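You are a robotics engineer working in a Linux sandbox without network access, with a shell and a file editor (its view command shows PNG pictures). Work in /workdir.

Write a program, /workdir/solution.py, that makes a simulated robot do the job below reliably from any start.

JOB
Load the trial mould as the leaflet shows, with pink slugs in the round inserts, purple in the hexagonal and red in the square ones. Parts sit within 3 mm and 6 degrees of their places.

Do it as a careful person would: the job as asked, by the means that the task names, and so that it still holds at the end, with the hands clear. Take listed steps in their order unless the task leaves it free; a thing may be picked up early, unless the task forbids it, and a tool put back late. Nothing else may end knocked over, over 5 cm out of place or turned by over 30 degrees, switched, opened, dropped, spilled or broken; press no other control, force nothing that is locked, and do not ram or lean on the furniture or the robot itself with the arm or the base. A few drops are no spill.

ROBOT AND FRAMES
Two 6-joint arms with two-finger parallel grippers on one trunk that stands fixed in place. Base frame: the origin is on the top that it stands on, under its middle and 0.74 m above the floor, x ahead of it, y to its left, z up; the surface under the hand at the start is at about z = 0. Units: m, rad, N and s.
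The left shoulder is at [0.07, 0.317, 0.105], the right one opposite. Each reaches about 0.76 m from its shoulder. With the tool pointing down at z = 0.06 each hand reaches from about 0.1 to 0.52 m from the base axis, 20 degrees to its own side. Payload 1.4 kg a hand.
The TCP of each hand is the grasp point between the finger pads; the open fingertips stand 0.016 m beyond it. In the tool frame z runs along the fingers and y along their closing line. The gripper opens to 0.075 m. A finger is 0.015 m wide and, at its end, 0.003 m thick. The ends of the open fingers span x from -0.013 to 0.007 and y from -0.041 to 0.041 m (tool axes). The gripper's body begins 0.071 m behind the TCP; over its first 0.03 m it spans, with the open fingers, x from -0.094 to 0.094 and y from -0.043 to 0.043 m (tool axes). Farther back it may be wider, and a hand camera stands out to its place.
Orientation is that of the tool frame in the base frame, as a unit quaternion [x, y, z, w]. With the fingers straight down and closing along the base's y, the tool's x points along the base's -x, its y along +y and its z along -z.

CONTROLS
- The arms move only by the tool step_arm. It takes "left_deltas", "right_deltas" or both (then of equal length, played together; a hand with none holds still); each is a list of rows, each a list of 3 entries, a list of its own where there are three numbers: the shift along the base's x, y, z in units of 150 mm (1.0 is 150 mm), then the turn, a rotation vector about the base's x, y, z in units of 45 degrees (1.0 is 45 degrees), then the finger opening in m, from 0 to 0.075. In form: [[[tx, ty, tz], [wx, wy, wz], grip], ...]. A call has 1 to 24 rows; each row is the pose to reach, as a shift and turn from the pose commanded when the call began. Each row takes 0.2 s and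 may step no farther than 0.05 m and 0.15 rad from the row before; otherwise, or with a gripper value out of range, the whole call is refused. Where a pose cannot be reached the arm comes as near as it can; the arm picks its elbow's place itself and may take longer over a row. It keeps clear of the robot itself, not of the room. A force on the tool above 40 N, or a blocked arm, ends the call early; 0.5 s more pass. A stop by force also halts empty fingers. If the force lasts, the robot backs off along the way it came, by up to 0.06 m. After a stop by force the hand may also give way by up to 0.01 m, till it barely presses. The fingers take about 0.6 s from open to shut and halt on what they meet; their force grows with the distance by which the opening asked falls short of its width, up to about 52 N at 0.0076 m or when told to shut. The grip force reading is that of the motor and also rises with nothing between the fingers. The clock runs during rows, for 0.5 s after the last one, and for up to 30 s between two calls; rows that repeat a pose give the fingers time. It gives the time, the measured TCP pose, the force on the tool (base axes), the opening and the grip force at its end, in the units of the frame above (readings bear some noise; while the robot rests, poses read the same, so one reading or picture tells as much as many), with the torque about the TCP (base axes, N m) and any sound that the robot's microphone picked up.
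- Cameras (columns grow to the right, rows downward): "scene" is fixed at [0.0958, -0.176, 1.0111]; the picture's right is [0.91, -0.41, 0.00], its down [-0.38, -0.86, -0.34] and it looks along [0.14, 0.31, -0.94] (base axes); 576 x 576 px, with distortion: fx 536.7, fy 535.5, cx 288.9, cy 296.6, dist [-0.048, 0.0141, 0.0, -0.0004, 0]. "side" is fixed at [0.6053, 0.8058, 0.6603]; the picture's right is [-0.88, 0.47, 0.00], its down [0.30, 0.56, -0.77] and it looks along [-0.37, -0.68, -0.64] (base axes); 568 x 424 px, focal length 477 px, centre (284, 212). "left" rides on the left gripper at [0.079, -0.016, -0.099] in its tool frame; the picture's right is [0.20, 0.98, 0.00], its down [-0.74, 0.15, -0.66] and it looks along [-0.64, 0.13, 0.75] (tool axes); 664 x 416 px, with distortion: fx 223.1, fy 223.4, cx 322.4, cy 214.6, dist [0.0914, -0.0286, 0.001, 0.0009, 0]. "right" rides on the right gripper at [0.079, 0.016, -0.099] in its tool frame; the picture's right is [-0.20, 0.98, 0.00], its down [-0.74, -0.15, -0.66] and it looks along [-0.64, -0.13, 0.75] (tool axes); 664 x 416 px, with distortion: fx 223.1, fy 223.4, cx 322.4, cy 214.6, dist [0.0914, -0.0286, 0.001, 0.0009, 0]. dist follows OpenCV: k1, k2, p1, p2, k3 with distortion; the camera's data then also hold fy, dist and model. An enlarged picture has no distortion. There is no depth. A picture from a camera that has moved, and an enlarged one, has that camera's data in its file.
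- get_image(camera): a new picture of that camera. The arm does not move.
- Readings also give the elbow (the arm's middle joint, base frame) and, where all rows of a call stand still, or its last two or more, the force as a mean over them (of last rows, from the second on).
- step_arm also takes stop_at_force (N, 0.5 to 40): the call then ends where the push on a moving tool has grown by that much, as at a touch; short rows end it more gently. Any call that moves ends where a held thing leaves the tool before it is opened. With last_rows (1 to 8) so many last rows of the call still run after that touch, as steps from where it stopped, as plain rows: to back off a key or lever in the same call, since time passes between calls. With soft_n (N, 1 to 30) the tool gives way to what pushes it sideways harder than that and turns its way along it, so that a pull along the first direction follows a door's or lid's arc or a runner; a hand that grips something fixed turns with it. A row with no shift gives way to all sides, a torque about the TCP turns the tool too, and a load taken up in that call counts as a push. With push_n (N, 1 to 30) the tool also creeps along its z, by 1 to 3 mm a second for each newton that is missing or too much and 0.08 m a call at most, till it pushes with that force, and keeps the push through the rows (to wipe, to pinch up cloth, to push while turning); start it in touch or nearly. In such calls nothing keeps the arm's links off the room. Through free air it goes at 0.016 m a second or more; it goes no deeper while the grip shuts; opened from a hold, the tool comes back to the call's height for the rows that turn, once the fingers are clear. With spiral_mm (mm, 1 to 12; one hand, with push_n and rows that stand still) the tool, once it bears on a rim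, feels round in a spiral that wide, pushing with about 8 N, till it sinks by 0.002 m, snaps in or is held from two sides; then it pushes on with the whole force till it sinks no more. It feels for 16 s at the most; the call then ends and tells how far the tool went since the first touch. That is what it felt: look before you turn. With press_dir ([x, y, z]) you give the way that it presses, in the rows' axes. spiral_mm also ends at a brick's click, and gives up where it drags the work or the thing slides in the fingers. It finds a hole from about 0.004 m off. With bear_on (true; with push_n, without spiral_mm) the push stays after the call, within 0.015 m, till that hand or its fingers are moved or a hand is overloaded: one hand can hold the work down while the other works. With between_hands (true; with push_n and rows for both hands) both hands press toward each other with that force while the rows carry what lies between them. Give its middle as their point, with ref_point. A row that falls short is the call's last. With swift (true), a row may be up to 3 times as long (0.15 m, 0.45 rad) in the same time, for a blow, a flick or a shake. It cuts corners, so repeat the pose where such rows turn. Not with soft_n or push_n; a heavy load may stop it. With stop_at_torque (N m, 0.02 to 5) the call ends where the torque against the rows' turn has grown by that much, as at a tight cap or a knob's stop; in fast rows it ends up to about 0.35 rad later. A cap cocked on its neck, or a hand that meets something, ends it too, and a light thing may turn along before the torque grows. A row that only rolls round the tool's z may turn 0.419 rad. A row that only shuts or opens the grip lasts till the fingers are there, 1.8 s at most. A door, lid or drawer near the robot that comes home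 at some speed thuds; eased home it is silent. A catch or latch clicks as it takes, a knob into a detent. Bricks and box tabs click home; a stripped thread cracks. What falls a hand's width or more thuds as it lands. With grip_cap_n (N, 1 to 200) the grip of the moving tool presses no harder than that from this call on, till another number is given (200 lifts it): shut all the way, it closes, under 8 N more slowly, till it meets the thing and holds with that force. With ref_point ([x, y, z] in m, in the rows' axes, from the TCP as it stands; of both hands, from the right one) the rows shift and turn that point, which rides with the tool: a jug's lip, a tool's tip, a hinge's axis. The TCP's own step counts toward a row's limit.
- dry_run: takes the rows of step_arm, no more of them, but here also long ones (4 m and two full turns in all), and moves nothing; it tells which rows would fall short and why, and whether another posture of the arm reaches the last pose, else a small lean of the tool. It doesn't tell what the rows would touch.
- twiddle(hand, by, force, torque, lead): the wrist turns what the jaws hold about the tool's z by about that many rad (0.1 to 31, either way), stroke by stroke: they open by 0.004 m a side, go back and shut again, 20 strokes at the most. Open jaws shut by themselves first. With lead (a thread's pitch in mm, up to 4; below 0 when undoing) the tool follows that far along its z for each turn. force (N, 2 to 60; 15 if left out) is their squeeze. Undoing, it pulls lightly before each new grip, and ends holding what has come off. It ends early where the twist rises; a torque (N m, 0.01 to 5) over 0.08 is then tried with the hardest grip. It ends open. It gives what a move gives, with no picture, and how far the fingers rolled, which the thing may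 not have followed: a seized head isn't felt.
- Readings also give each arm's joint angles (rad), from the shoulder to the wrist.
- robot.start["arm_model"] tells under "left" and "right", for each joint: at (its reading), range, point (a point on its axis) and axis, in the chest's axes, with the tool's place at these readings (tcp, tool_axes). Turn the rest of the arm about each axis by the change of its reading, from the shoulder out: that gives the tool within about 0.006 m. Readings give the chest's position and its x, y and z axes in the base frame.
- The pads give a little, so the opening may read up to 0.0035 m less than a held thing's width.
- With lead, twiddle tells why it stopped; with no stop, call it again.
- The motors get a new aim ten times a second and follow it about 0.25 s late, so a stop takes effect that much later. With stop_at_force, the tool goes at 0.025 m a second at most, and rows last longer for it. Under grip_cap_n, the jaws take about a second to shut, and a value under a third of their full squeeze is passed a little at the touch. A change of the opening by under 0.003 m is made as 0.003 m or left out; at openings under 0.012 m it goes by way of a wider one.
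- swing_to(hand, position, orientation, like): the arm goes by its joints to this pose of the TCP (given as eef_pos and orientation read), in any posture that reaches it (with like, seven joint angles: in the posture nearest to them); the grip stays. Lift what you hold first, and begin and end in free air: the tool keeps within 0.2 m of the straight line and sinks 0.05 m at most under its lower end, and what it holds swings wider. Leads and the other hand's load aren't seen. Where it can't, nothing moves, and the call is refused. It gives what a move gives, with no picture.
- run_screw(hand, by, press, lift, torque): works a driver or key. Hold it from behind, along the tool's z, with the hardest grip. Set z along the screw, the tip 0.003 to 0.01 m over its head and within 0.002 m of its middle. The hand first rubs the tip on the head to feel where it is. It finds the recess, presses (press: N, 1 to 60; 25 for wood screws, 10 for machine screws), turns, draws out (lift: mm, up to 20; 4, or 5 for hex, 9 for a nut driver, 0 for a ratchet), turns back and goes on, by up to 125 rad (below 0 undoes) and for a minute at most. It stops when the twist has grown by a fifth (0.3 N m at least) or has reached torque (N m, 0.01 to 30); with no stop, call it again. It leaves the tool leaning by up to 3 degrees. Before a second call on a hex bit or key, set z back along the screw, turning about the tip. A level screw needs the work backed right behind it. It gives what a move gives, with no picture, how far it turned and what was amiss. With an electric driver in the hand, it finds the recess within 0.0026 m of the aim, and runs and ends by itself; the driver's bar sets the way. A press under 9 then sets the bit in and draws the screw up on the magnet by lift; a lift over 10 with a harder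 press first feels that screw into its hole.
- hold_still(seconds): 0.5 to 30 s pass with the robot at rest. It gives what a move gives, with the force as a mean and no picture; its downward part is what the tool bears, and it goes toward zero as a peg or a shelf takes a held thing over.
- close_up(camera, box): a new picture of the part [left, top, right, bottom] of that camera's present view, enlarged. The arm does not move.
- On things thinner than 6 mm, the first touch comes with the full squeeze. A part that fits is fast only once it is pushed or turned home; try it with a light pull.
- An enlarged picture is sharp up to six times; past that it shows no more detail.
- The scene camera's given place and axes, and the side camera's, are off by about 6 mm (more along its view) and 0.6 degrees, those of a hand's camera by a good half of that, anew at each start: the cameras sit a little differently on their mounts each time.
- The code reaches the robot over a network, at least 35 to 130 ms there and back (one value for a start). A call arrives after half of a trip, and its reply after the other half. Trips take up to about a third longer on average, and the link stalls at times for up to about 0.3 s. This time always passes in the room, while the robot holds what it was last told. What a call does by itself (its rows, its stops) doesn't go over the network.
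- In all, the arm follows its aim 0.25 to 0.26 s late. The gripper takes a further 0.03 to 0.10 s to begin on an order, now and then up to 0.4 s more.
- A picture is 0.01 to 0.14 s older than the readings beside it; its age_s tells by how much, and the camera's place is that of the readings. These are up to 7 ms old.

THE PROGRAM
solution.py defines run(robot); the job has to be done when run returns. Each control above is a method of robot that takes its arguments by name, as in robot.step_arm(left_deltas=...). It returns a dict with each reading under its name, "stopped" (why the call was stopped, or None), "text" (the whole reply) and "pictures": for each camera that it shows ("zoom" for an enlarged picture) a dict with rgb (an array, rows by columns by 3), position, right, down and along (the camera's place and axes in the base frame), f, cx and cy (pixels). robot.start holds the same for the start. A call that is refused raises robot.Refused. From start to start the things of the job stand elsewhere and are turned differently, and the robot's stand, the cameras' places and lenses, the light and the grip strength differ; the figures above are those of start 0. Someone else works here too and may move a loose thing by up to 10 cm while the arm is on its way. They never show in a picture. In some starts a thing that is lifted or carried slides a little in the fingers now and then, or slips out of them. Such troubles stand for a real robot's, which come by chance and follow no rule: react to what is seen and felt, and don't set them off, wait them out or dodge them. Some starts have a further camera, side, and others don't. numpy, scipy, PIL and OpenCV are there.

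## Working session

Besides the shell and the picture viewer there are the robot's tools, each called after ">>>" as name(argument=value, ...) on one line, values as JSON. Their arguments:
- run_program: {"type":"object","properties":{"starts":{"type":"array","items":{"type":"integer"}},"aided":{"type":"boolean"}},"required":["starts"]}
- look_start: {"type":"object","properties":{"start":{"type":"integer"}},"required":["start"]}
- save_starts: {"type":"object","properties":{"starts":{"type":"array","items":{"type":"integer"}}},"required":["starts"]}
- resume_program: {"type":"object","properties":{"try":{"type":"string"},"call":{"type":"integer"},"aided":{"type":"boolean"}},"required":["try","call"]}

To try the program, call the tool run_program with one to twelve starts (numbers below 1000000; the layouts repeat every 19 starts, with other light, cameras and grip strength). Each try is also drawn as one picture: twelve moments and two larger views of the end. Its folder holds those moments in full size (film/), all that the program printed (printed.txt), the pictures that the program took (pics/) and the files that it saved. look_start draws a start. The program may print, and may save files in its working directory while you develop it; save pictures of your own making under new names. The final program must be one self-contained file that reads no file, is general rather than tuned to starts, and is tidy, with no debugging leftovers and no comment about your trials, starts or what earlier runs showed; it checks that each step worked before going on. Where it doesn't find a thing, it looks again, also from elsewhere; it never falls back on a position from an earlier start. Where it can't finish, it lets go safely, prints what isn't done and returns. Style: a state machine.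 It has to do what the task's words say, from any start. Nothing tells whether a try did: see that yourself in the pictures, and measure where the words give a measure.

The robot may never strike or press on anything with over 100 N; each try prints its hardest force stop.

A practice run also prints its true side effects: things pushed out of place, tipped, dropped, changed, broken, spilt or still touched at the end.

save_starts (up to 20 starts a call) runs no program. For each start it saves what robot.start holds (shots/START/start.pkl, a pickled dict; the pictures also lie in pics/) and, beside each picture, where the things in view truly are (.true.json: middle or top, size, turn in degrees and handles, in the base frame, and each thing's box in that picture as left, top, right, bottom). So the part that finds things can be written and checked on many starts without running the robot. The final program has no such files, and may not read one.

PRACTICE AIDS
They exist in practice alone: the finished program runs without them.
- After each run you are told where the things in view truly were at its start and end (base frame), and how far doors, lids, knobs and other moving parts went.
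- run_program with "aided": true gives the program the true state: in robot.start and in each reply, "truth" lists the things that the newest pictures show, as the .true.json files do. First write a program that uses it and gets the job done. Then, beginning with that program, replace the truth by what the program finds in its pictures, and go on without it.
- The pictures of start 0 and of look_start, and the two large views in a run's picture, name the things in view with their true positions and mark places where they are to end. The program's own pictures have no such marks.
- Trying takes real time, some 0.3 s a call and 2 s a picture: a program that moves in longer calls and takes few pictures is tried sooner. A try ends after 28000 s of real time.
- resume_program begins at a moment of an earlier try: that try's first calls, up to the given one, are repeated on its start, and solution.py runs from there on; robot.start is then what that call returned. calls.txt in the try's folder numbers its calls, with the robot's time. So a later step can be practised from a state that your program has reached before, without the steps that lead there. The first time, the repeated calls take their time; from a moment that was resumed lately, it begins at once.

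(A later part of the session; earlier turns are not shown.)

```bash
cd /workdir && cat dev/src/h_bench.py
```

```text
# ---------------------------------------------------------------------------- what is on the bench

ANY_LEAN = range(0, 181, 30)
CELL = 4 * MM
GRID = np.dstack([*np.meshgrid(np.arange(-0.2, 0.85, CELL), np.arange(-0.95, 0.95, CELL), indexing="ij"), np.zeros((263, 475))])


@dataclass(eq=False)
class Thing:
    """A thing that has been found; a seated one is placed relative to its host."""
    kind: Kind
    local: np.ndarray
    host: "Thing" = None
    seat: int = None
    merit: float = 0.0      # of the fit that found it
    sure: bool = True       # whether that fit leaves no doubt

    @property
    def where(self):
        return self.host.where @ self.local if self.host else self.local

    @property
    def middle(self):
        return apply(self.where, self.kind.shape.middle)

    @property
    def fallen(self):
        return lean_of(self.where) > 10 * DEG

    @property
    def level(self):
        """The height of a large thing's face."""
        return (self.local[2, 3] if self.host else 0.0) + self.kind.patch[2] * MM

    def is_at(self, where):
        """Whether a pose agrees with its own, as closely as a seated part should."""
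        error, axis = apply(where, self.kind.shape.middle) - self.middle, where[:3, 2] @ self.where[:3, 2]
        return length(error[:2]) < 4 * MM and abs(error[2]) < 2.6 * MM and (abs(axis) if self.kind.reversible else axis) > np.cos(5 * DEG)

    def move(self, where):
        if self.host:
            self.host.move(where @ inverse(self.local))
        else:
            self.local = where

    def distance(self, points):
        """How far points lie beside it, as seen from above."""
        sides = hull(apply(self.where, self.kind.shape.points)[:, :2])
        return (points[..., :2] @ sides[:, :2].T + sides[:, 2]).max(-1)

    def covers(self, points, margin=0.0):
        return self.distance(points) < margin


def patch_kernel(kind, yaw):
    """A filter that answers to a patch of the kind's size with nothing of that colour around it."""
    half, rim = np.array(kind.patch[:2]) * MM, 16 * MM
    span = np.arange(-int((length(half) + rim) / CELL) - 1, int((length(half) + rim) / CELL) + 2) * CELL
    local = np.dstack(np.meshgrid(span, span, indexing="ij")) @ about(2, yaw)[:2, :2]
    beyond = (np.abs(local) - half).max(-1) if kind.large else length(local) - half[0]
    inner, ring = beyond < 0, (beyond > CELL) & (beyond < CELL + rim)
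    return (inner / inner.sum() - ring / ring.sum()).astype(np.float32)


def leads(view, kind, count, level=None, contrast=False):
    """Level poses at which a view shows something of a kind's size and colour.

    With contrast, only what is lighter or darker than its surroundings counts."""
    points = GRID + (level or kind.patch[2] * MM) * UP
    share, seen = view.from_above(kind.colour, points)
    if contrast:
        value = view.sample(view.rgb.max(2), view.project(points))
        share = share * (cv2.absdiff(value, cv2.medianBlur(value, 19)) > 12)
    share = np.where(seen, share, 0.4).astype(np.float32)
    yaws = np.arange(0, 180, 6) * DEG if kind.large else [0.0]
    answers = np.array([cv2.filter2D(share, -1, patch_kernel(kind, yaw)) for yaw in yaws])
    best, result = answers.max(0) * (seen | kind.large), []
    while len(result) < count and best.max() > 0.3:
        i, j = np.unravel_index(best.argmax(), best.shape)
        result.append(flat_pose(*points[i, j], yaws[answers[:, i, j].argmax()]))
        best[length(points - points[i, j]) < (kind.patch[0] + 16) * MM] = 0
    return result


def attitudes(kind, leans):
    """Rotations that lean a small part's axis by each of some angles, in all directions and with all spins."""
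    return np.array([about(2, heading * DEG) @ about(1, lean * DEG) @ about(2, spin * DEG)
                     for lean in leans if lean <= 90 or not kind.reversible
                     for heading in np.arange(0, 360, 20 / max(np.sin(lean * DEG), 0.05))
                     for spin in np.arange(0, 360 / kind.shape.symmetry, 30 if lean % 180 else 15)])


def track(views, kind, shape, where, sigma, blocks, sure=0.72):
    """A thing's fit near its last pose or, if that is not sure, after it has slid or tipped."""
    fit = locate(views, shape, [where], sigma, blocks)
    if fit.quality > sure:
        return fit
    if kind.large:
        rotations = np.array([where[:3, :3] @ turn((x * DEG, y * DEG, 0)) for x in range(-21, 22, 7) for y in (-5, 0, 5)])
    else:
        rotations = attitudes(kind, ANY_LEAN)
    guesses = pose(apply(where, kind.shape.middle), rotations) @ pose(-kind.shape.middle)
    other = locate(views, shape, guesses, spread(6, 6, *((2.5, 3) if kind.large else (9, 9))), blocks)
    other.where = max(other.where @ kind.twins, key=lambda twin: np.trace(twin[:3, :3].T @ where[:3, :3]))
    return other if other.merit > 1.1 * fit.merit else fit


def signed_distance(area):
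    """Distance of each cell from an area, negative inside it; specks do not count."""
    area = cv2.morphologyEx(area.astype(np.uint8), cv2.MORPH_OPEN, np.ones((6, 6), np.uint8))
    return (cv2.distanceTransform(1 - area, cv2.DIST_L2, 5) - cv2.distanceTransform(area, cv2.DIST_L2, 5)) * CELL


class Bench:
    """The things found so far, and a map of the rest: bare top, the sloping leaflet and anything else."""

    def __init__(self, foot):
        self.foot, self.things = foot, []
        self.bare, self.paper = length(GRID - foot) < 0.125, np.zeros(GRID.shape[:2], bool)
        self.distances = np.ones((*GRID.shape[:2], 2), np.float32)

    def all(self, *kinds):
        return [thing for thing in self.things if thing.kind in kinds]

    def one(self, kind):
        return next(iter(self.all(kind)), None)

    def missing(self, kind):
        return max(max(len(kind.seats), 1) - len(self.all(kind)), 0)

    def wanted(self, kind):
        """Whether any of a kind is missing or in doubt."""
        return self.missing(kind) or not all(thing.sure for thing in self.all(kind))

    def free_seats(self, kind):
        taken = [thing.seat for thing in self.all(kind)]
        return [seat for seat in range(len(kind.seats)) if seat not in taken]

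    def level(self):
        """Take the mould to lie flat on the bench top again."""
        self.one(MOULD).move(levelled(self.one(MOULD).where, 0))

    def seat_pose(self, kind, seat):
        return self.one(kind.host).where @ kind.seats[seat]

    def vacancies(self, *kinds):
        """The parts that are yet to be seated, as if they were."""
        return [Thing(kind, kind.seats[seat], host, seat)
                for kind in kinds for host in self.all(kind.host) for seat in self.free_seats(kind)]

    def settled(self, kind, where):
        """A part at a pose: seated if it is home in a free seat, else loose."""
        return next((part for part in self.vacancies(kind) if part.is_at(where)), Thing(kind, where))

    def exposed(self):
        """The seated parts that the lid does not cover."""
        return [thing for thing in self.things if thing.host and (self.free_seats(LID) or thing.kind in (LID, DIAL))]

    def shape_of(self, thing):
        """A thing's shape with all that is seated on it."""
        return thing.kind.shape.joined([(self.shape_of(part), part.local) for part in self.things if part.host is thing])

    def blocks(self, but=None):
        """What hides the view, apart from one thing and what is seated on it."""
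        return [block for thing in self.things if but is None or but not in (thing, thing.host)
                if thing.sure or thing.kind.large for block in placed(thing.kind.shape.blocks, thing.where)]

    def top(self):
        """The height above which the way is free."""
        return max([0.07] + [apply(thing.where, thing.kind.shape.points)[:, 2].max() for thing in self.things]) + 18 * MM

    def support(self, point):
        """The height at which a part would rest at a point, and the kind of thing that would carry it."""
        under = [(thing.level, thing.kind) for thing in self.things if thing.kind.large and thing.covers(point)]
        return max(under, key=lambda pair: pair[0], default=(0.0, None))

    def explains(self, view, point, colour=None):
        """Whether the line of sight through a point meets a known small thing, of any colour or of one."""
        sight = unit(point - view.eye)
        return any(length(np.cross(thing.middle - view.eye, sight)) < thing.kind.shape.radius + 8 * MM
                   for thing in self.things if thing.sure and not thing.kind.large and colour in (None, thing.kind.colour))

    def echoes(self, view, kind, where):
        """The share of a thing's outline in a view that the known large things already account for."""
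        outline, share = Outline(view, kind.shape, where, self.blocks(self.one(kind) if kind.large else None)), 0.0
        for thing in self.all(*KINDS[:KINDS.index(kind)]):
            if thing.kind.large and thing.covers(where[:3, 3], 50 * MM):
                fit = locate([view], self.shape_of(thing), [thing.where], spread(3, 1.5, 0.5, 1), self.blocks(thing))
                share += outline.overlap(Outline(view, self.shape_of(thing), fit.where, self.blocks(thing)))
        return share

    def carries(self, point):
        """Whether the bench top or a known thing lies under a point, as far as the map tells."""
        return self.room_from_others(point * (1, 1, 0)) > -25 * MM

    def add(self, thing):
        """Enter a thing in place of those that have its room or its role, unless they are more surely recognised."""
        def clashes(other):
            if thing.kind.large and other.kind.large:
                return abs(other.middle[2] - thing.middle[2]) < 15 * MM and other.covers(thing.middle)
            return thing.kind.large == other.kind.large and length(other.middle - thing.middle) < 10 * MM

        def rank(other):
            return other.host is not None, -KINDS.index(other.kind) if other.kind.large else other.sure, other.merit

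        rivals = [other for other in self.things if clashes(other)]
        if not self.missing(thing.kind) and thing.kind not in (other.kind for other in rivals):
            rivals.append(min(self.all(thing.kind), key=rank))
        if all(rank(thing) > rank(other) for other in rivals):
            self.forget(*rivals)
            self.things.append(thing)
            self.bare |= thing.covers(GRID, 12 * MM)

    def forget(self, *things):
        self.things = [thing for thing in self.things if thing not in things and thing.host not in things]

    def doubt(self):
        """Let any new sighting count for more than what is known of the loose things."""
        for thing in self.things:
            if not thing.host and thing.kind is not MOULD:
                thing.merit, thing.sure = 0.0, False

    def chart(self, view):
        """Add what a view shows of the bench top to the map."""
        green, seen = view.from_above("green", GRID)
        white, _ = view.from_above("steel", GRID)
        self.bare |= seen & (green > 0.5) & (length(GRID - view.eye) < 0.7)
        self.paper |= cv2.blur(white * seen, (7, 7)) > 0.4
        self.distances = np.dstack([signed_distance(~self.bare), signed_distance(~self.bare & ~self.paper)])

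    def room_from_things(self, points):
        """Distance of points from the bench top and from the known things."""
        room = points[..., 2].copy()
        for thing in self.things:
            near = length(points - thing.middle) < thing.kind.shape.radius + 50 * MM
            nearby = points[near]
            for planes in placed(thing.kind.shape.blocks, thing.where):
                room[near] = np.minimum(room[near], (nearby @ planes[:, :3].T + planes[:, 3]).max(-1))
        return room

    def room_from_others(self, points):
        """Distance of points from all else, which is taken to be tall; paper is taken to lean back."""
        cells = np.clip(((points[..., :2] - GRID[0, 0, :2]) / CELL).round().astype(int), 0, np.array(GRID.shape[:2]) - 1)
        anything, upright = np.moveaxis(self.distances[cells[..., 0], cells[..., 1]], -1, 0)
        return np.minimum(anything + 0.5 * points[..., 2], upright)

    def room_around(self, points):
        """Distance of points from everything, as seen from above."""
        return np.min([self.room_from_others(points * (1, 1, 0)), *(thing.distance(points) for thing in self.things)], 0)

    def free_spots(self, count):
        """Places on the bench top, in easy reach, with the most room around them."""
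        points = GRID[::3, ::3].reshape(-1, 3)
        points = points[(length(points - self.foot) > 0.17) & (length(points - self.foot) < 0.33) & (points[:, 0] > 0.12)]
        worth, spots = np.minimum(self.room_around(points), 0.12) - 0.1 * np.abs(length(points - self.foot) - 0.23), []
        while len(spots) < count and (not spots or worth.max() > 35 * MM):
            spots.append(points[worth.argmax()])
            worth[length(points - spots[-1]) < 60 * MM] = 0
        return np.array(spots)

    def guesses(self, view, kind, lead, leans):
        """Poses in which a small part may rest, at one of some leans, on the line of sight through a point."""
        pixel, shape, result = view.project(lead), kind.shape, []
        for level in sorted({0.0, *(thing.level for thing in self.things if thing.kind.large)}):
            for rotation in attitudes(kind, leans):
                sunk = kind.sunk * MM * (rotation[2, 2] > 0.99)
                height = level - sunk - ((shape.points - shape.middle) @ rotation[2]).min()
                point = view.on_plane(pixel, kind.patch[2] * MM if len(leans) == 1 else height + sunk / 2)[0]
                face, under = self.support(point)
                if abs(face - level) < MM and (under is RACK or not sunk):
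                    result.append(pose((*point[:2], height), rotation) @ pose(-shape.middle))
        return result
```

```bash
cd /workdir && cat dev/src/i_plan.py
```

```text
# ---------------------------------------------------------------------------- planning

TILTS = np.arange(-180, 180, 5) * DEG


def grips(kind, fallen, skew):
    """Tool poses in a part's frame with the pads on either side of its axis, or skewed towards its ends."""
    holds = kind.other_holds[:1] if skew else (kind.hold, *kind.other_holds) if fallen else (kind.hold,)
    spins = (90, 120) if fallen and kind.shape.symmetry == 6 else (90,)     # a lying hexagon offers its corners
    tools = [pose((0, 0, hold * MM), about(1, angle * DEG)) @ aim((0, 0, 0), spin * DEG, TILTS)
             for hold in holds for spin in spins for angle in {skew, -skew}]
    return np.vstack(tools) @ pose(-(TIP if fallen else PAD))


def open_for(kind, extra, skew=0):
    """The opening that leaves some mm more than a part needs."""
    span = kind.width * MM * np.cos(skew * DEG) + kind.shape.height * np.sin(skew * DEG)
    return min(span + extra * MM, Hand.WIDE)


def alike(tools, tool):
    """Which tool poses hardly differ from one."""
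    return (length(tools[..., :3, 3] - tool[:3, 3]) < 20 * MM) & (length(tools[..., :3, :3] - tool[:3, :3]).max(-1) < 0.08)


def letting_go(kind, tools, seat):
    """Tool poses with a part in a seat, raised so far that the fingertips stay off the seat's rim."""
    lowest = apply(tools, FINGERTIPS)[..., 2].min(-1) - seat[2, 3]
    return raised(tools, 0 if kind.large else np.clip((kind.entry + 3) * MM - lowest, 0, (kind.entry - 7) * MM))


class Planner:
    """Chooses grips, places and routes that suit the arm's joints and keep the hand off everything."""

    def __init__(self, hand, bench):
        self.hand, self.bench = hand, bench

    def body(self, opening, load):
        """Points of the hand and of its load in the tool frame, and the room that each should have."""
        points = hand_points(opening, self.hand.calibration.mount()[:3, 3])
        if load is not None:
            points = np.vstack([points, load])
        return points, np.minimum(3.5 * MM + 0.15 * length(points[:, ::2] - (0, 16 * MM)), 18 * MM)

    def lifted(self, tools, load=None):
        """Tool poses raised until the hand and its load pass over everything on the bench."""
        lowest = apply(tools, self.body(Hand.WIDE, load)[0])[..., 2].min(-1)
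        return raised(tools, np.maximum(self.bench.top() - lowest, 0))

    def room_from_arm(self, points, angles):
        """Distance of points from the arm's own pedestal and upper arm."""
        (shoulder, elbow, *_), _ = self.hand.linkage.joints(angles)
        foot, rooms = np.broadcast_to(self.hand.linkage.foot, shoulder.shape), []
        for start, end, radius in ((foot, foot + 0.09 * UP, 0.067), (shoulder, elbow, 0.024)):
            offset, axis = points - start[:, None], (end - start)[:, None]
            share = np.clip((offset * axis).sum(-1) / (axis * axis).sum(-1), 0, 1)
            rooms.append(length(offset - share[..., None] * axis) - radius)
        return np.minimum(*rooms)

    def cost(self, tools, opening, load=None):
        """How near tool poses bring the joints to their ends and the hand to anything; infinite where too near."""
        angles = self.hand.calibration.angles_for(tools)
        play = np.minimum(angles - Linkage.LOW, Linkage.HIGH - angles)
        cost = 0.6 * (np.clip(1 - play / 0.3, 0, 1) ** 2).sum(-1) + angles[..., 4:] ** 2 @ (0.3, 0.05)
        valid = (play.min(-1) > -1e-4) & (tools[..., 2, 2] < -0.3)
        if valid.any():
            body, wanted = self.body(opening, load)
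            points = apply(tools[valid], body)
            known = (self.bench.room_from_things(points) / wanted).min(-1)
            vague = (self.bench.room_from_others(points) / wanted).min(-1)
            own = self.room_from_arm(points, angles[valid]).min(-1) / (18 * MM)
            tight = np.maximum(1 - np.stack([known, vague, own], -1), 0) ** 2 @ (3, 1, 2)
            cost[valid] += np.where((known > 0.15) & (own > -0.5), tight, np.inf)
        return np.where(valid, cost, np.inf)

    def route(self, goal, opening, load=None):
        """Tool poses from above the present one to above another, straight in the joints or by way of open ground."""
        linkage, ends = self.hand.linkage, self.lifted(np.array([self.hand.tool, goal]), load)
        hubs = [self.hand.station(0.22, self.hand.azimuth(end[:3, 3]), 0.15) for end in ends]
        options = []
        for via in ([], hubs[:1], hubs[1:], hubs):
            angles = linkage.solve(np.array([ends[0], *via, ends[1]]))
            legs = [np.linspace(first, last, int(np.abs(last - first).max() / 0.08) + 2)[1:]
                    for first, last in zip(angles, angles[1:])]
            path = self.lifted(linkage.forward(np.vstack([angles[:1], *legs])), load)
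            cost = np.minimum(self.cost(path, opening, load), 50)
            options.append((cost[1:].max() + 0.3 * len(via), path))
        return list(min(options, key=lambda option: option[0])[1])

    def feasible(self, tool, opening, load=None):
        return self.hand.can_follow([*self.route(tool, opening, load), tool], opening)

    def visit_cost(self, tools, opening, parts):
        """The cost of tool poses at some poses of a part, and of lifting that part from there."""
        cost = self.cost(tools, opening)
        valid = np.isfinite(cost)
        climb = np.broadcast_to(np.maximum(self.bench.top() - parts[..., 2, 3], 0), cost.shape)
        cost[valid] += 0.5 * np.minimum(self.cost(raised(tools[valid], climb[valid]), opening), 6)
        return cost

    def seatings(self, kind, options):
        """For each grip, the tool poses at which a part is let go in a free seat, and their costs."""
        seats = np.array([self.bench.seat_pose(kind, seat) for seat in self.bench.free_seats(kind)])
        targets = (seats[:, None] @ kind.twins).reshape(-1, 4, 4)
        goals = letting_go(kind, targets @ options[:, None], seats[0])
        return goals, self.visit_cost(goals, open_for(kind, 8), targets)

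    def restings(self, kind, options):
        """For each grip, tool poses at which a part is set down on the bench, and their costs; upright is best."""
        tools = np.vstack([aim(spot, self.hand.azimuth(spot) + swivel * DEG, np.arange(-40, 51, 5) * DEG)
                           for spot in self.bench.free_spots(4) for swivel in (-90, -45, 0, 45, 90)])
        parts = tools @ inverse(options)[:, None]
        climb = 2 * MM - apply(parts, kind.shape.probes)[..., 2].min(-1)
        goals, parts, lean = raised(tools, climb), raised(parts, climb), np.arccos(np.clip(parts[..., 2, 2], -1, 1))
        ends = [(np.pi / 2, 4)] if kind.sunk else [(0, 0), (np.pi / 2, 4), (np.pi, 0 if kind.reversible else 8)]
        cost = np.min([price + 8 * (lean - rest) ** 2 for rest, price in ends], 0)
        hopeful = cost < cost.min() + 6
        room = self.bench.room_around(apply(parts[hopeful], kind.shape.probes)).min(-1)
        cost[hopeful] += self.visit_cost(goals[hopeful], open_for(kind, 14), parts[hopeful]) + 10 * np.maximum(1 - room / 0.02, 0) ** 2
        return goals, np.where(hopeful, cost, np.inf)

    def grip(self, thing, placings, skew):
        """The best twin of a thing and grip on it that also serve for one of some placings, or None."""
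        kind, options, opening = thing.kind, grips(thing.kind, thing.fallen, skew), open_for(thing.kind, 14, skew)
        tools = thing.where @ kind.twins @ options[:, None]
        cost = self.visit_cost(tools, opening, thing.where)
        usable = np.isfinite(cost).any(1)
        if not usable.any():
            return None
        options, tools = options[usable], tools[usable]
        tilts = np.arctan2(options[:, 1, 2], -options[:, 2, 2])
        cost = cost[usable] + 0.5 * np.minimum((tilts[:, None] - 10 * DEG) ** 2, 1)
        goals, prices = placings(kind, options)
        for _ in range(16):
            total = cost + prices.min(1, keepdims=True)
            option, twin = np.unravel_index(total.argmin(), total.shape)
            if np.isinf(total[option, twin]):
                break
            tool, goal = tools[option, twin], goals[option, prices[option].argmin()]
            if not self.feasible(tool, opening):
                cost[alike(tools, tool)] = np.inf
            elif not self.feasible(goal, opening):
                prices[alike(goals, goal)] = np.inf
            else:
                return kind.twins[twin], options[option]
        return None

    def place(self, kind, hold, placings):
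        """The best of some placings for a held part, as a tool pose, or None."""
        (goals,), (cost,) = placings(kind, inverse(hold)[None])
        opening, load = open_for(kind, 9), apply(hold, kind.shape.probes)
        best = [goals[k] for k in cost.argsort()[:12] if np.isfinite(cost[k])]
        return next((goal for goal in best if self.feasible(goal, opening, load)), None)
```

```bash
cd /workdir && sed -n 1,290p dev/src/j_loader.py
```

```text
# ---------------------------------------------------------------------------- the job

class Setback(Exception):
    """A step did not work."""


class State(Enum):
    FIND_MOULD = auto()
    CALIBRATE = auto()
    SURVEY = auto()
    SEARCH = auto()
    CHOOSE = auto()
    PICK = auto()
    CARRY = auto()
    ALIGN = auto()
    INSERT = auto()
    SET_DOWN = auto()
    CHECK = auto()
    RECOVER = auto()
    REVIEW = auto()
    GIVE_UP = auto()
    FINISH = auto()
    DONE = auto()


class Loader:
    """The state machine.  Each state is the method of its name, which returns the next state."""

    PATIENCE = 14       # setbacks in a row
    # Views of the mould for the calibration: height, swivel and tilt.
    CALIBRATION_VIEWS = [(0.15, 0, 0), (0.12, 50, 0), (0.11, 80, 20), (0.11, 0, 0), (0.12, -50, 0), (0.11, -80, 20), (0.11, 0, 10)]
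    # Views of one place: how much farther out, azimuth and swivel.
    CLOSE_VIEWS = [(0, 0, 0), (0, 0, 45), (0, 0, -45), (0.1, 0, 0), (0.08, 25, 0), (0.08, -25, 0),
                   (-0.06, 25, 0), (-0.06, -25, 0), (-0.06, 20, 95), (-0.06, -20, -95)]
    # Views of the bench: radius, azimuth and tilt.
    SURVEY_VIEWS = [(0.145, 0, 0), (0.145, -30, 0), (0.145, -60, 0), (0.3, -50, 18), (0.3, -17, 18), (0.3, 17, 18),
                    (0.3, 50, 18), (0.145, 60, 0), (0.145, 30, 0)]
    # The surveys in turn: how deep they go, their swivel, and how they shift those views.
    SURVEYS = [(0, 0, 0, 0, 0), (1, 0, 0.03, 14, 0), (2, 70, 0, 0, 0), (1, 0, 0.08, -7, 5), (2, -70, 0, 0, 0), (2, 0, 0.04, 22, 0)]

    def __init__(self, robot):
        self.robot = robot
        self.hand = self.bench = self.planner = None
        self.part = None        # the thing being handled
        self.grip = None        # the tool's planned pose in the part's frame
        self.skew = 0           # of that grip, in degrees
        self.hold = None        # the part's pose in the tool frame, while it is held
        self.target = None      # the part as it will be once it is seated
        self.setbacks = 0       # since a part was last seated
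        self.searches = self.mishaps = self.stalls = 0      # since a part was last taken
        self.charted = self.reviewed = False

    def run(self):
        state = State.FIND_MOULD
        while state is not State.DONE:
            closing = state in (State.GIVE_UP, State.FINISH)
            try:
                state = getattr(self, state.name.lower())()
            except (Setback, self.robot.Refused) as trouble:
                print(f"{state.name}: {trouble}")
                self.setbacks += 1
                state = {State.GIVE_UP: State.FINISH, State.FINISH: State.DONE}.get(state, State.RECOVER)
            if self.setbacks > self.PATIENCE and not closing:
                state = State.GIVE_UP

    @property
    def step(self):
        """The kinds of the first step that is not complete."""
        return next((step for step in STEPS if any(self.bench.free_seats(kind) for kind in step)), [])

    # ------------------------------------------------------------------------ moving

    @property
    def load(self):
        return None if self.hold is None else apply(self.hold, self.part.kind.shape.probes)

    def holding(self):
        return open_for(self.part.kind, -6) < self.hand.width < open_for(self.part.kind, 6, self.skew)

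    def follow(self, path, pace, **options):
        stopped = self.hand.follow(path, pace, **options)
        if self.hold is not None and not self.holding():
            raise Setback(f"the {self.part.kind.name} has left the fingers")
        return stopped

    def move(self, path, pace=35 * MM, **options):
        if stopped := self.follow(path, pace, **options):
            raise Setback(f"the arm stopped: {stopped}")

    def rise(self, least=0.0):
        """Lift the hand straight up, gently at first, until it is clear of everything."""
        height = max(self.planner.lifted(self.hand.tool, self.load)[2, 3] - self.hand.tool[2, 3], least)
        if height > 5 * MM:
            self.move(raised(self.hand.tool, np.array([*(step for step in np.array([5, 12, 22]) * MM if step < height), height])), 22 * MM)

    def travel(self, goal, opening=Hand.WIDE):
        """Go to a pose, or to above it where it is low; empty fingers take an opening on the way."""
        self.rise()
        if self.hold is None:
            self.hand.opening = opening
        self.move(self.planner.route(goal, opening if self.hold is None else self.hand.width, self.load)[1:])

    def tour(self, stations):
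        """Yield a view from each of some stations that the hand can safely get to."""
        for station in stations:
            roomy = not self.charted or self.planner.cost(station[None], Hand.WIDE, self.load)[0] < 2.5
            if roomy and self.planner.feasible(station, Hand.WIDE, self.load):
                self.travel(station)
                yield self.hand.look()

    def stations_over(self, point):
        """Yield stations with a good view of a point."""
        for farther, aside, swivel in self.CLOSE_VIEWS:
            radius = np.clip(length(point[:2] - self.bench.foot[:2]) - 0.02 + farther, 0.15 if self.hold is None else 0.21, 0.36)
            yield self.hand.station(radius, self.hand.azimuth(point) + aside * DEG, 0.14, swivel * DEG, max(radius - 0.25, 0) * 3)

    def miss(self, goal):
        """How far the fingertips and the load are from where a tool pose would have them; height counts less."""
        points = np.vstack([PAD] if self.hold is None else [PAD, self.load])
        error = apply(goal, points) - apply(self.hand.tool, points)
        return length(error * (1, 1, 0.3)).max()

    def approach(self, goal, tolerance):
        """Steer to a pose close over something; returns whether the hand was near it already."""
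        if self.miss(goal) > 3 * tolerance:
            self.move([goal], 5 * MM, stop_at_force=25)
            return False
        for _ in range(3):
            if self.miss(goal) > tolerance:
                self.move([goal], 5 * MM)
        return True

    def lower(self, goal, force=8):
        """Go down to a pose until the hand meets something; returns the height that is left."""
        for _ in range(3):
            stopped = self.follow([goal], 3 * MM, stop_at_force=force)
            left = self.hand.tool[2, 3] - goal[2, 3]
            if stopped or left < 2 * MM:
                break
        return left

    def release(self, extra):
        self.hand.set_fingers(min(self.hand.width + extra * MM, Hand.WIDE))
        self.hold = None
        self.rise(40 * MM)

    def put_down(self):
        """Set the held part on a free spot, as upright as the arm allows."""
        goal = self.planner.place(self.part.kind, self.hold, self.planner.restings)
        if goal is None:
            raise Setback(f"there is no place to set the {self.part.kind.name} down")
        self.travel(goal)
        self.approach(raised(goal, 14 * MM), 3 * MM)
        self.lower(raised(goal, -8 * MM), 7)
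        self.part = Thing(self.part.kind, self.hand.tool @ self.hold)
        self.release(14)

    # ------------------------------------------------------------------------ looking

    def blocks(self, but=None):
        held = [] if self.hold is None else placed(self.part.kind.shape.blocks, self.hand.tool @ self.hold)
        return self.bench.blocks(but) + held

    def close_view(self, kind, where):
        if kind.large:
            return self.hand.look()
        return self.hand.zoom(apply(where, kind.shape.middle), kind.shape.height / 2 + 20 * MM)

    def sight(self, thing, views, sigma):
        """A large thing's pose in some views if it is about where it was, else None."""
        fit = locate(views, self.bench.shape_of(thing), [thing.where], sigma, self.blocks(thing))
        note("sight", thing.kind.name, fit, thing.where, 0)
        return fit if fit.quality > min(0.3 + fit.seen, 0.5) and fit.seen > 0.03 else None

    def recognise(self, view, kind, guesses, sigma, bar=0.6):
        """A thing that is near one of some guesses, or None."""
        known = self.bench.one(kind) if kind.large else None
        fit = locate([view], self.bench.shape_of(known) if known else kind.shape, guesses, sigma, self.blocks(known))
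        share = view.share(kind, fit.where, self.blocks(known))
        note("recognise", kind.name, fit, None, share)
        if fit.quality < bar or fit.seen < (0.55 if kind.large else 0.45) or share < 0.3:
            return None
        echoes = 0 if kind in SLUGS else self.bench.echoes(view, kind, fit.where)
        note("echoes", echoes)
        if fit.quality - echoes < 0.45:
            return None
        return replace(self.bench.settled(kind, fit.where), merit=fit.merit, sure=fit.quality > 0.74)

    def spot(self, view, kind, sigma, level, height=0.0, tilts=((0, 0),)):
        """The best match anywhere in a view for a large thing with its face at some level, or None."""
        found = []
        for lead in leads(view, kind, 3, level):
            if length(lead[:3, 3] - view.eye) < 0.5 and (not self.charted or self.bench.carries(lead[:3, 3])):
                guesses = [levelled(lead, height) @ pose(rotation=about(2, (half + yaw) * DEG) @ turn((x * DEG, y * DEG, 0)))
                           for half in range(0, 360 // kind.shape.symmetry, 180) for yaw in (-4, 0, 4) for x, y in tilts]
                found.append(self.recognise(view, kind, guesses, sigma))
        return max(filter(None, found), key=lambda thing: thing.merit, default=None)

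    def find_large(self, view, kind, depth):
        """Look for a large thing on the bench top and, at depth 2, flat or askew on top of others."""
        askew = [(x, y) for x in range(-30, 31, 10) for y in range(-16, 17, 8)]
        rests = [(0.0, [(0, 0)]), (0.065, [(0, 0)]), (0.045, askew), (0.02, askew)]
        for height, tilts in rests if depth == 2 else rests[:1]:
            sigma = spread(8, 10, 4, 3) if depth == 2 else spread(6, 1.5, 0.7, 2)
            if thing := self.spot(view, kind, sigma, height + kind.patch[2] * MM, height, tilts):
                self.bench.add(thing)
                if thing.sure:
                    break

    def find_small(self, view, kind, depth, near=None):
        """Look for parts that stand (depth 0), that may have fallen (1) or that may lean in any way (2)."""
        bench, points = self.bench, leads(view, kind, 8)
        if depth and kind.colour == "steel":
            points += leads(view, kind, 6, contrast=True)
        points = [lead[:3, 3] for lead in points]
        if near is not None:
            points.append(np.r_[near[:2], bench.support(near)[0] + 10 * MM])
            points = sorted((point for point in points if length(point[:2] - near[:2]) < 0.14), key=lambda point: length(point - near))
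        for point in points:
            if (not bench.wanted(kind) or length(point - view.eye) > 0.5 or not 0.07 < length(point - bench.foot) < 0.68
                    or bench.explains(view, point, kind.colour if depth else None)):
                continue
            level = depth if bench.carries(point) else 0
            if guesses := bench.guesses(view, kind, point, ((0,), (0, *kind.leans), ANY_LEAN)[level]):
                close = self.hand.zoom(point, kind.shape.height / 2 + 25 * MM)
                thing = self.recognise(close, kind, guesses, spread(7, 7, 9, 9) if level == 2 else spread(6, 2, 0.7, 7), (0.6, 0.64, 0.66)[level])
                if thing and (not level or bench.carries(thing.middle)):
                    bench.add(thing)

    def measure_hold(self, view):
        kind, tool = self.part.kind, self.hand.tool
        fit = track([view], kind, kind.pinched, tool @ self.hold, spread(2, 2, 3, 3), self.bench.blocks(), 0.6 if kind.large else 0.72)
        note("hold", kind.name, fit, tool @ self.hold, 0)
        if fit.quality < 0.5:
            raise Setback(f"the {kind.name} cannot be made out in the fingers")
        self.hold = inverse(tool) @ fit.where

    def learn(self, view, rough=False):
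        """Add a view of the mould to the calibration."""
        mould, calibration = self.bench.one(MOULD), self.hand.calibration
        guesses = [mould.where @ flat_pose(0, 0, 0, yaw * DEG) for yaw in ((-6, 0, 6) if rough else (0,))]
        fit = locate([view], MOULD.shape, guesses, spread(15, 6, 4, 3) if rough else spread(4, 3, 1, 1), tries=2000)
        note("learn", "mould", fit, mould.where, 0)
        if fit.quality > 0.55 and fit.seen > 0.5:
            calibration.add_sighting(self.hand.reading, view.camera, fit)
            mould.move(calibration.solve(mould.where))

    def inspect(self, view, part):
        """Whether a part is in its seat, as seen from here; None if that cannot be told."""
        kind, blocks = part.kind, self.blocks(part)
        outline = Outline(view, kind.shape, part.where, blocks)
        if outline.weights.sum() < 0.35 * outline.whole:
            return None
        close = view if kind.large else self.close_view(kind, part.where)
        fit = locate([close], kind.shape, [part.where], spread(1.5, 1.5, 2, 2), blocks)
        share = close.share(kind, fit.where, blocks)
        note("inspect", kind.name, fit, part.where, share)
        if fit.quality > 0.62 and share > 0.25:
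            return part.is_at(fit.where)
        return None if fit.quality > 0.5 and share > 0.25 else False

    # ------------------------------------------------------------------------ states

    def find_mould(self):
        """Choose the arm that has the mould before it."""
        picture = self.robot.start["pictures"]["scene"]
        hints = leads(View(picture, camera_pose(picture)), MOULD, 1)
        for side in ("left", "right") if hints and hints[0][1, 3] > 0 else ("right", "left"):
            self.hand = Hand(self.robot, side)
            self.bench = Bench(self.hand.linkage.foot)
            self.planner = Planner(self.hand, self.bench)
            self.move([raised(self.hand.tool, max(0.16 - self.hand.tool[2, 3], 0))])
            for view in self.tour(self.hand.station(radius, azimuth * DEG, 0.16)
                                  for radius, azimuth in ((0.145, 0), (0.145, 25), (0.145, -25), (0.22, 0))):
                if mould := self.spot(view, MOULD, spread(10, 8, 4, 3), MOULD.shape.height):
                    self.bench.add(mould)
                    self.bench.level()
                    return State.CALIBRATE
        raise Setback("the mould is not to be seen")

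    def calibrate(self):
        """Look at the mould and the fingers from several sides, and correct the arm's model by them."""
        hand, calibration = self.hand, self.hand.calibration
        azimuth = hand.azimuth(self.bench.one(MOULD).middle)
        for view in self.tour(hand.station(0.21, azimuth, height, swivel * DEG, tilt * DEG)
                              for height, swivel, tilt in self.CALIBRATION_VIEWS):
            fingers = locate([View(view.picture, view.camera, placed([PALM], hand.tool))],
                             Shape([finger(1, hand.width), finger(-1, hand.width)]), [hand.tool], spread(3.5, 3.5, 0.35, 0.35))
            if fingers.quality > 0.7:
                calibration.add_fingers(view.camera, fingers)
```

```bash
cd /workdir && sed -n 290,547p dev/src/j_loader.py; cat dev/shim.py
```

```text
                calibration.add_fingers(view.camera, fingers)
            self.learn(view, rough=len(calibration.sightings) < 3)
        if len(calibration.sightings) < 6:
            raise Setback("the views of the mould do not agree")
        return State.SURVEY

    def survey(self):
        """Look over the whole bench; each time from other places, and for more ways in which a part may lie."""
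        hand, bench = self.hand, self.bench
        depth, swivel, *shift = self.SURVEYS[self.searches // 2]
        bench.doubt()
        for view in self.tour(hand.station(radius, azimuth * DEG, 0.16, swivel * DEG, tilt * DEG)
                              for radius, azimuth, tilt in np.add(self.SURVEY_VIEWS, shift)):
            if not self.charted:
                self.learn(view)
                view = hand.view(view.picture)
            for kind in KINDS[1:]:
                if kind.large and (bench.free_seats(kind) or not kind.seats):
                    self.find_large(view, kind, depth if kind in self.step else 0)
                elif not kind.large and bench.wanted(kind):
                    self.find_small(view, kind, depth if kind in self.step else 0)
            bench.chart(view)
        self.charted = True
        return State.CHOOSE

    def search(self):
        """Look closely round the place where the last part went missing."""
        kind, point = self.part.kind, self.part.middle
        for view in self.tour(self.stations_over(point)):
            if kind.large:
                self.find_large(view, kind, 2)
            else:
                self.find_small(view, kind, 2, point)
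            if not self.bench.wanted(kind):
                break
        return State.CHOOSE

    def choose(self):
        """Take the next part of the present step: one that lies on the mould, or else the farthest."""
        bench, step, mould = self.bench, self.step, self.bench.one(MOULD)
        bench.level()
        if any(map(bench.missing, step)):
            self.searches += 1
            if self.searches % 2 and self.part and self.part.kind in step and bench.missing(self.part.kind):
                return State.SEARCH
            self.searches += self.searches % 2
            return State.SURVEY if self.searches // 2 < len(self.SURVEYS) else State.GIVE_UP
        loose = [thing for thing in bench.all(*step) if not thing.host]
        if step in ([LID], []) and not self.reviewed and not any(mould.covers(lid.middle, 60 * MM) for lid in loose):
            return State.REVIEW
        if not step:
            return State.FINISH
        for self.part in sorted(loose, key=lambda thing: (not mould.covers(thing.middle), -length(thing.middle - bench.foot))):
            if self.plan_grip():
                return State.PICK
        bench.forget(*loose)
        raise Setback("the fingers cannot get at any of the parts")

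    def plan_grip(self):
        """Plan a grip that seats the part, or else one that sets it down in a better way or place."""
        planner, skews = self.planner, (0,) if self.part.kind.large else (0, 25, 90, 50)
        for placings, self.skew in [(planner.seatings, 0), *((planner.restings, skew) for skew in skews)]:
            if plan := planner.grip(self.part, placings, self.skew):
                twin, self.grip = plan
                self.part.move(self.part.where @ twin)
                note("plan", placings.__name__, self.skew, np.degrees(np.arccos(-self.grip[2, 2])), np.degrees(np.arccos(-(self.part.where @ self.grip)[2, 2])))
                return True
        return False

    def pick(self):
        """Steer the open fingers round the part by sight, close them and lift."""
        part, kind, hand = self.part, self.part.kind, self.hand
        self.travel(part.where @ self.grip, open_for(kind, 14, self.skew))
        for attempt in range(6):
            view = self.close_view(kind, part.where)
            sure = 1.0 if (part.fallen or kind in INSERTS) and not attempt else 0.6 if kind.large else 0.72
            fit = track([view], kind, kind.shape, part.where, spread(4, 3, 1, 4), self.blocks(part), sure)
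            share = view.share(kind, fit.where, self.blocks(part))
            note("pick", kind.name, fit, part.where, share)
            if fit.quality < 0.55 or share < (0.5 if kind in SLUGS else 0.2):
                raise Setback(f"the {kind.name} is not where it was")
            if (found := self.bench.settled(kind, fit.where)).host:
                self.bench.forget(part)
                self.bench.add(found)
                return State.CHOOSE
            change = step_between(part.where, fit.where, kind.shape.middle)
            part.move(fit.where)
            tool = part.where @ self.grip
            if length(change[:3]) > 15 * MM or length(change[3:]) > 10 * DEG or not self.hand.reaches(tool):
                if not self.plan_grip():
                    raise Setback(f"the fingers cannot get at the {kind.name}")
                self.travel(part.where @ self.grip, open_for(kind, 14, self.skew))
                continue
            rise = apply(part.where, kind.shape.points)[:, 2].max() + 15 * MM - apply(tool, PAD)[2]
            if self.approach(raised(tool, rise), 1.2 * MM):
                break
        else:
            raise Setback(f"the hand does not come to rest over the {kind.name}")
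        if self.lower(tool) > 3 * MM and self.lower(tool, 11) > 6 * MM:
            raise Setback(f"the fingers met something above the {kind.name}")
        hand.set_fingers(0.0, grip_cap_n=kind.squeeze)
        note("grip", kind.name, hand.width)
        if not self.holding():
            raise Setback(f"the fingers missed the {kind.name}")
        self.hold = inverse(hand.tool) @ part.where
        self.searches = self.mishaps = self.stalls = 0
        self.bench.forget(part)
        self.rise()
        return State.CARRY

    def carry(self):
        """Measure the part in the fingers and take it over a free seat."""
        kind, bench = self.part.kind, self.bench
        if self.mishaps > 2 or kind is LID and not self.reviewed:
            return State.SET_DOWN
        self.measure_hold(self.close_view(kind, self.hand.tool @ self.hold))
        goal = self.planner.place(kind, self.hold, self.planner.seatings) if bench.free_seats(kind) else None
        if goal is None:
            return State.SET_DOWN
        targets = [replace(part, local=part.local @ twin) for part in bench.vacancies(kind) for twin in kind.twins]
        self.target = min(targets, key=lambda target: np.linalg.norm(target.where - goal @ self.hold))
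        self.travel(goal)
        return State.ALIGN

    def goals(self):
        """The tool's poses with the part seated and where it is let go; after a stall, a little off in a new direction."""
        kind, aside = self.part.kind, min(self.stalls, 1) * MM * about(2, 2.4 * self.stalls)[0]
        seated = shifted(self.target.where @ inverse(self.hold), aside)
        return seated, letting_go(kind, seated, self.bench.seat_pose(kind, self.target.seat))

    def align(self):
        """Steer the part over its seat, with both in the same picture."""
        kind, hand, host = self.part.kind, self.hand, self.target.host
        for _ in range(8):
            views = [hand.look()]
            if not kind.large:
                views.append(hand.zoom(apply(hand.tool @ self.hold, kind.shape.middle) - kind.shape.middle, 45 * MM))
            self.measure_hold(views[-1])
            self.bench.level()
            fit = self.sight(host, views, spread(3, 0.7, 0.1, 1.5) if kind.large else spread(3, 1.5, 0.4, 1.5))
            if fit is None:
                raise Setback(f"the {host.kind.name} is not where it was")
            host.move(fit.where)
            seated, low = self.goals()
            if np.isinf(self.planner.cost(raised(low[None], 3 * MM), hand.width)[0]):
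                raise Setback(f"the {kind.name} has slid in the fingers")
            hover = raised(seated, (kind.entry + 5) * MM)
            note("miss", self.miss(hover) / MM)
            if self.approach(hover, (1.2 if kind.large else 0.8) * MM):
                return State.INSERT
        raise Setback(f"the {kind.name} does not come to rest over its seat")

    def insert(self):
        """Lower the part by touch, and let go once it is well in; where it catches, ease off, correct and try again."""
        kind, (seated, low) = self.part.kind, self.goals()
        goal = raised(low, -1 * MM)
        for _ in range(5):
            left = self.lower(goal)
            note("left", left / MM, self.miss(raised(goal, left)) / MM, (goal[2, 3] - seated[2, 3]) / MM)
            if self.hand.tool[2, 3] - seated[2, 3] < (kind.entry - 6) * MM:
                break
            self.move([raised(goal, left + 2 * MM)], 5 * MM)
        else:
            self.stalls += 1
            self.move([raised(seated, (kind.entry + 5) * MM)], 5 * MM)
            if self.stalls % 3 == 0:
                raise Setback(f"the {kind.name} does not go in")
            return State.ALIGN
        if left > 3 * MM and not kind.give:
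            left = self.lower(raised(self.hand.tool, -left), 14)
            note("left2", left / MM)
        self.part = replace(self.target, local=kind.seats[self.target.seat])
        self.release(9)
        return State.CHECK

    def set_down(self):
        """Put a part on the bench that cannot be seated the way it is held."""
        self.setbacks += 1
        self.put_down()
        return State.CHECK

    def check(self):
        """See where the part has come to rest."""
        part, kind = self.part, self.part.kind
        fit = track([self.close_view(kind, part.where)], kind, kind.shape, part.where, spread(2, 2, 3, 3), self.blocks(),
                    1.0 if not part.host else 0.6 if kind.large else 0.72)
        note("check", kind.name, fit, part.where, 0)
        found = replace(self.bench.settled(kind, fit.where), merit=fit.merit)
        if fit.quality > (0.55 if found.host else 0.65):
            self.bench.add(found)
            if found.host:
                self.setbacks, self.reviewed = 0, False
                return State.CHOOSE
        if part.host:
            raise Setback(f"the {kind.name} is not in its place")
        return State.CHOOSE

    def recover(self):
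        """Back off upward, with the fingers open unless they hold their part."""
        if not self.charted:
            return State.FIND_MOULD
        self.mishaps, self.reviewed = self.mishaps + 1, False
        self.bench.forget(*(thing for thing in self.bench.things if thing is self.part and not thing.host))
        if self.hand.opening == 0 and (self.hold is None or not self.holding()):
            self.part, self.hold = Thing(self.part.kind, pose(self.hand.tool[:3, 3])), None
            self.hand.set_fingers(open_for(self.part.kind, 14, self.skew))
        self.rise(0.14 - self.hand.tool[2, 3])
        if self.step == [LID]:      # the lid may hide the mould
            return State.CHOOSE if self.hold is None else State.CARRY
        return State.REVIEW

    def review(self):
        """Find the mould again, and see which of the seats so far hold their parts."""
        bench, mould = self.bench, self.bench.one(MOULD)
        votes, looks = {part: [] for part in bench.exposed() + bench.vacancies(*self.step)}, 0
        for view in self.tour(self.stations_over(mould.middle)):
            fit = self.sight(mould, [view], spread(3, 1.5, 0.7, 1.5))
            level = max(thing.level for thing in bench.all(MOULD, LID) if thing is mould or thing.host)
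            found = fit if fit and fit.seen > 0.3 else self.spot(view, MOULD, spread(8, 1.5, 0.7, 2), level)
            if not found or abs(found.where[2, 3]) > 6 * MM:
                continue
            mould.move(found.where)
            for part, opinions in votes.items():
                if True not in opinions:
                    opinions.append(self.inspect(view, part))
            looks += 1
            if looks == 3 or all(True in opinions or opinions.count(False) > 1 for opinions in votes.values()):
                break
        if not looks:
            raise Setback("the mould is not to be seen")
        for part, opinions in votes.items():
            if True in opinions and part not in bench.things:
                bench.add(part)
            elif True not in opinions and opinions.count(False) > 1:
                bench.forget(part)
        self.reviewed = True
        return State.CHOOSE if self.hold is None else State.CARRY

    def give_up(self):
        """Set down whatever is still held."""
        if self.hold is not None and self.holding():
            self.put_down()
        self.hold = None
        return State.FINISH

    def finish(self):
        """Say what is left undone, and take the hand away from the mould."""
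        for kind in (kind for step in STEPS for kind in step):
            if empty := len(self.bench.free_seats(kind)):
                print(f"Not done: {empty} x {kind.name}")
        if mould := self.bench.one(MOULD):
            azimuth = self.hand.azimuth(mould.middle)
            self.travel(self.hand.station(0.17, azimuth - np.copysign(65 * DEG, azimuth), 0.17))
        return State.DONE


def run(robot):
    Loader(robot).run()
import pickle, time, traceback, builtins
_T0=time.time(); _R=[None]; _L=[]; _P=[]
def print(*a):
    s='%3d ! '%(len(_R[0].log) if _R[0] else 0)+' '.join(map(str,a)); _L.append(s); _P.append(s)
def note(tag,*a):
    n=len(_R[0].log) if _R[0] else 0
    if len(a)==4 and isinstance(a[1],Fit):
        name,f,prior,share=a
        d='' if prior is None else ' d(%.1f %.1f %.1f|%.1f %.1f)'%(*(f.where[:3,3]-prior[:3,3])/MM,np.degrees(np.arccos(np.clip(f.where[:3,2]@prior[:3,2],-1,1))),rotvec(f.where@inverse(prior))[2]/DEG)
        _L.append('%3d  %s %s q%.2f s%.2f c%.2f at(%.0f %.0f %.1f|%.1f)%s'%(n,tag,name,f.quality,f.seen,share,*f.where[:3,3]/MM,lean_of(f.where)/DEG,d))
    else: _L.append('%3d  %s '%(n,tag)+' '.join(str(np.round(x,4)) if not isinstance(x,str) else x for x in a))
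def _strip(r):
    r=dict(r)
    if 'pictures' in r: r['pictures']={c:{k:v for k,v in p.items() if k!='rgb'} for c,p in r['pictures'].items()}
    return r
class _Rec:
    def __init__(s,robot): s.robot=robot; s.start=robot.start; s.Refused=robot.Refused; s.log=[]
    def __getattr__(s,name):
        def f(**kw):
            if len(s.log)>2200 or time.time()-_T0>5400: raise RuntimeError('practice cap')
            try: r=getattr(s.robot,name)(**kw)
            except s.Refused as e: s.log.append((name,kw,str(e))); raise
            s.log.append((name,kw,_strip(r))); return r
        return f
def _wrap(name):
    f=getattr(Loader,name)
    def g(self):
        _L.append('%3d %s %s t=%.0f'%(len(_R[0].log),name.upper(),self.part.kind.name if self.part and name not in('choose','survey','review') else '',time.time()-_T0)); return f(self)
    setattr(Loader,name,g)
for _s in State:
    if _s is not State.DONE: _wrap(_s.name.lower())
def run(robot):
    _R[0]=rec=_Rec(robot)
    try: Loader(rec).run()
    except Exception: print(traceback.format_exc())
    finally:
        pickle.dump((_strip(robot.start),rec.log),open('log.pkl','wb')); open('notes.txt','w').write('\n'.join(_L)+'\n')
        builtins.print('%d calls, %.0f s, %d remarks'%(len(rec.log),time.time()-_T0,len(_P))); builtins.print('\n'.join(_P[:4]+_P[4:][-3:])[-700:])
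```

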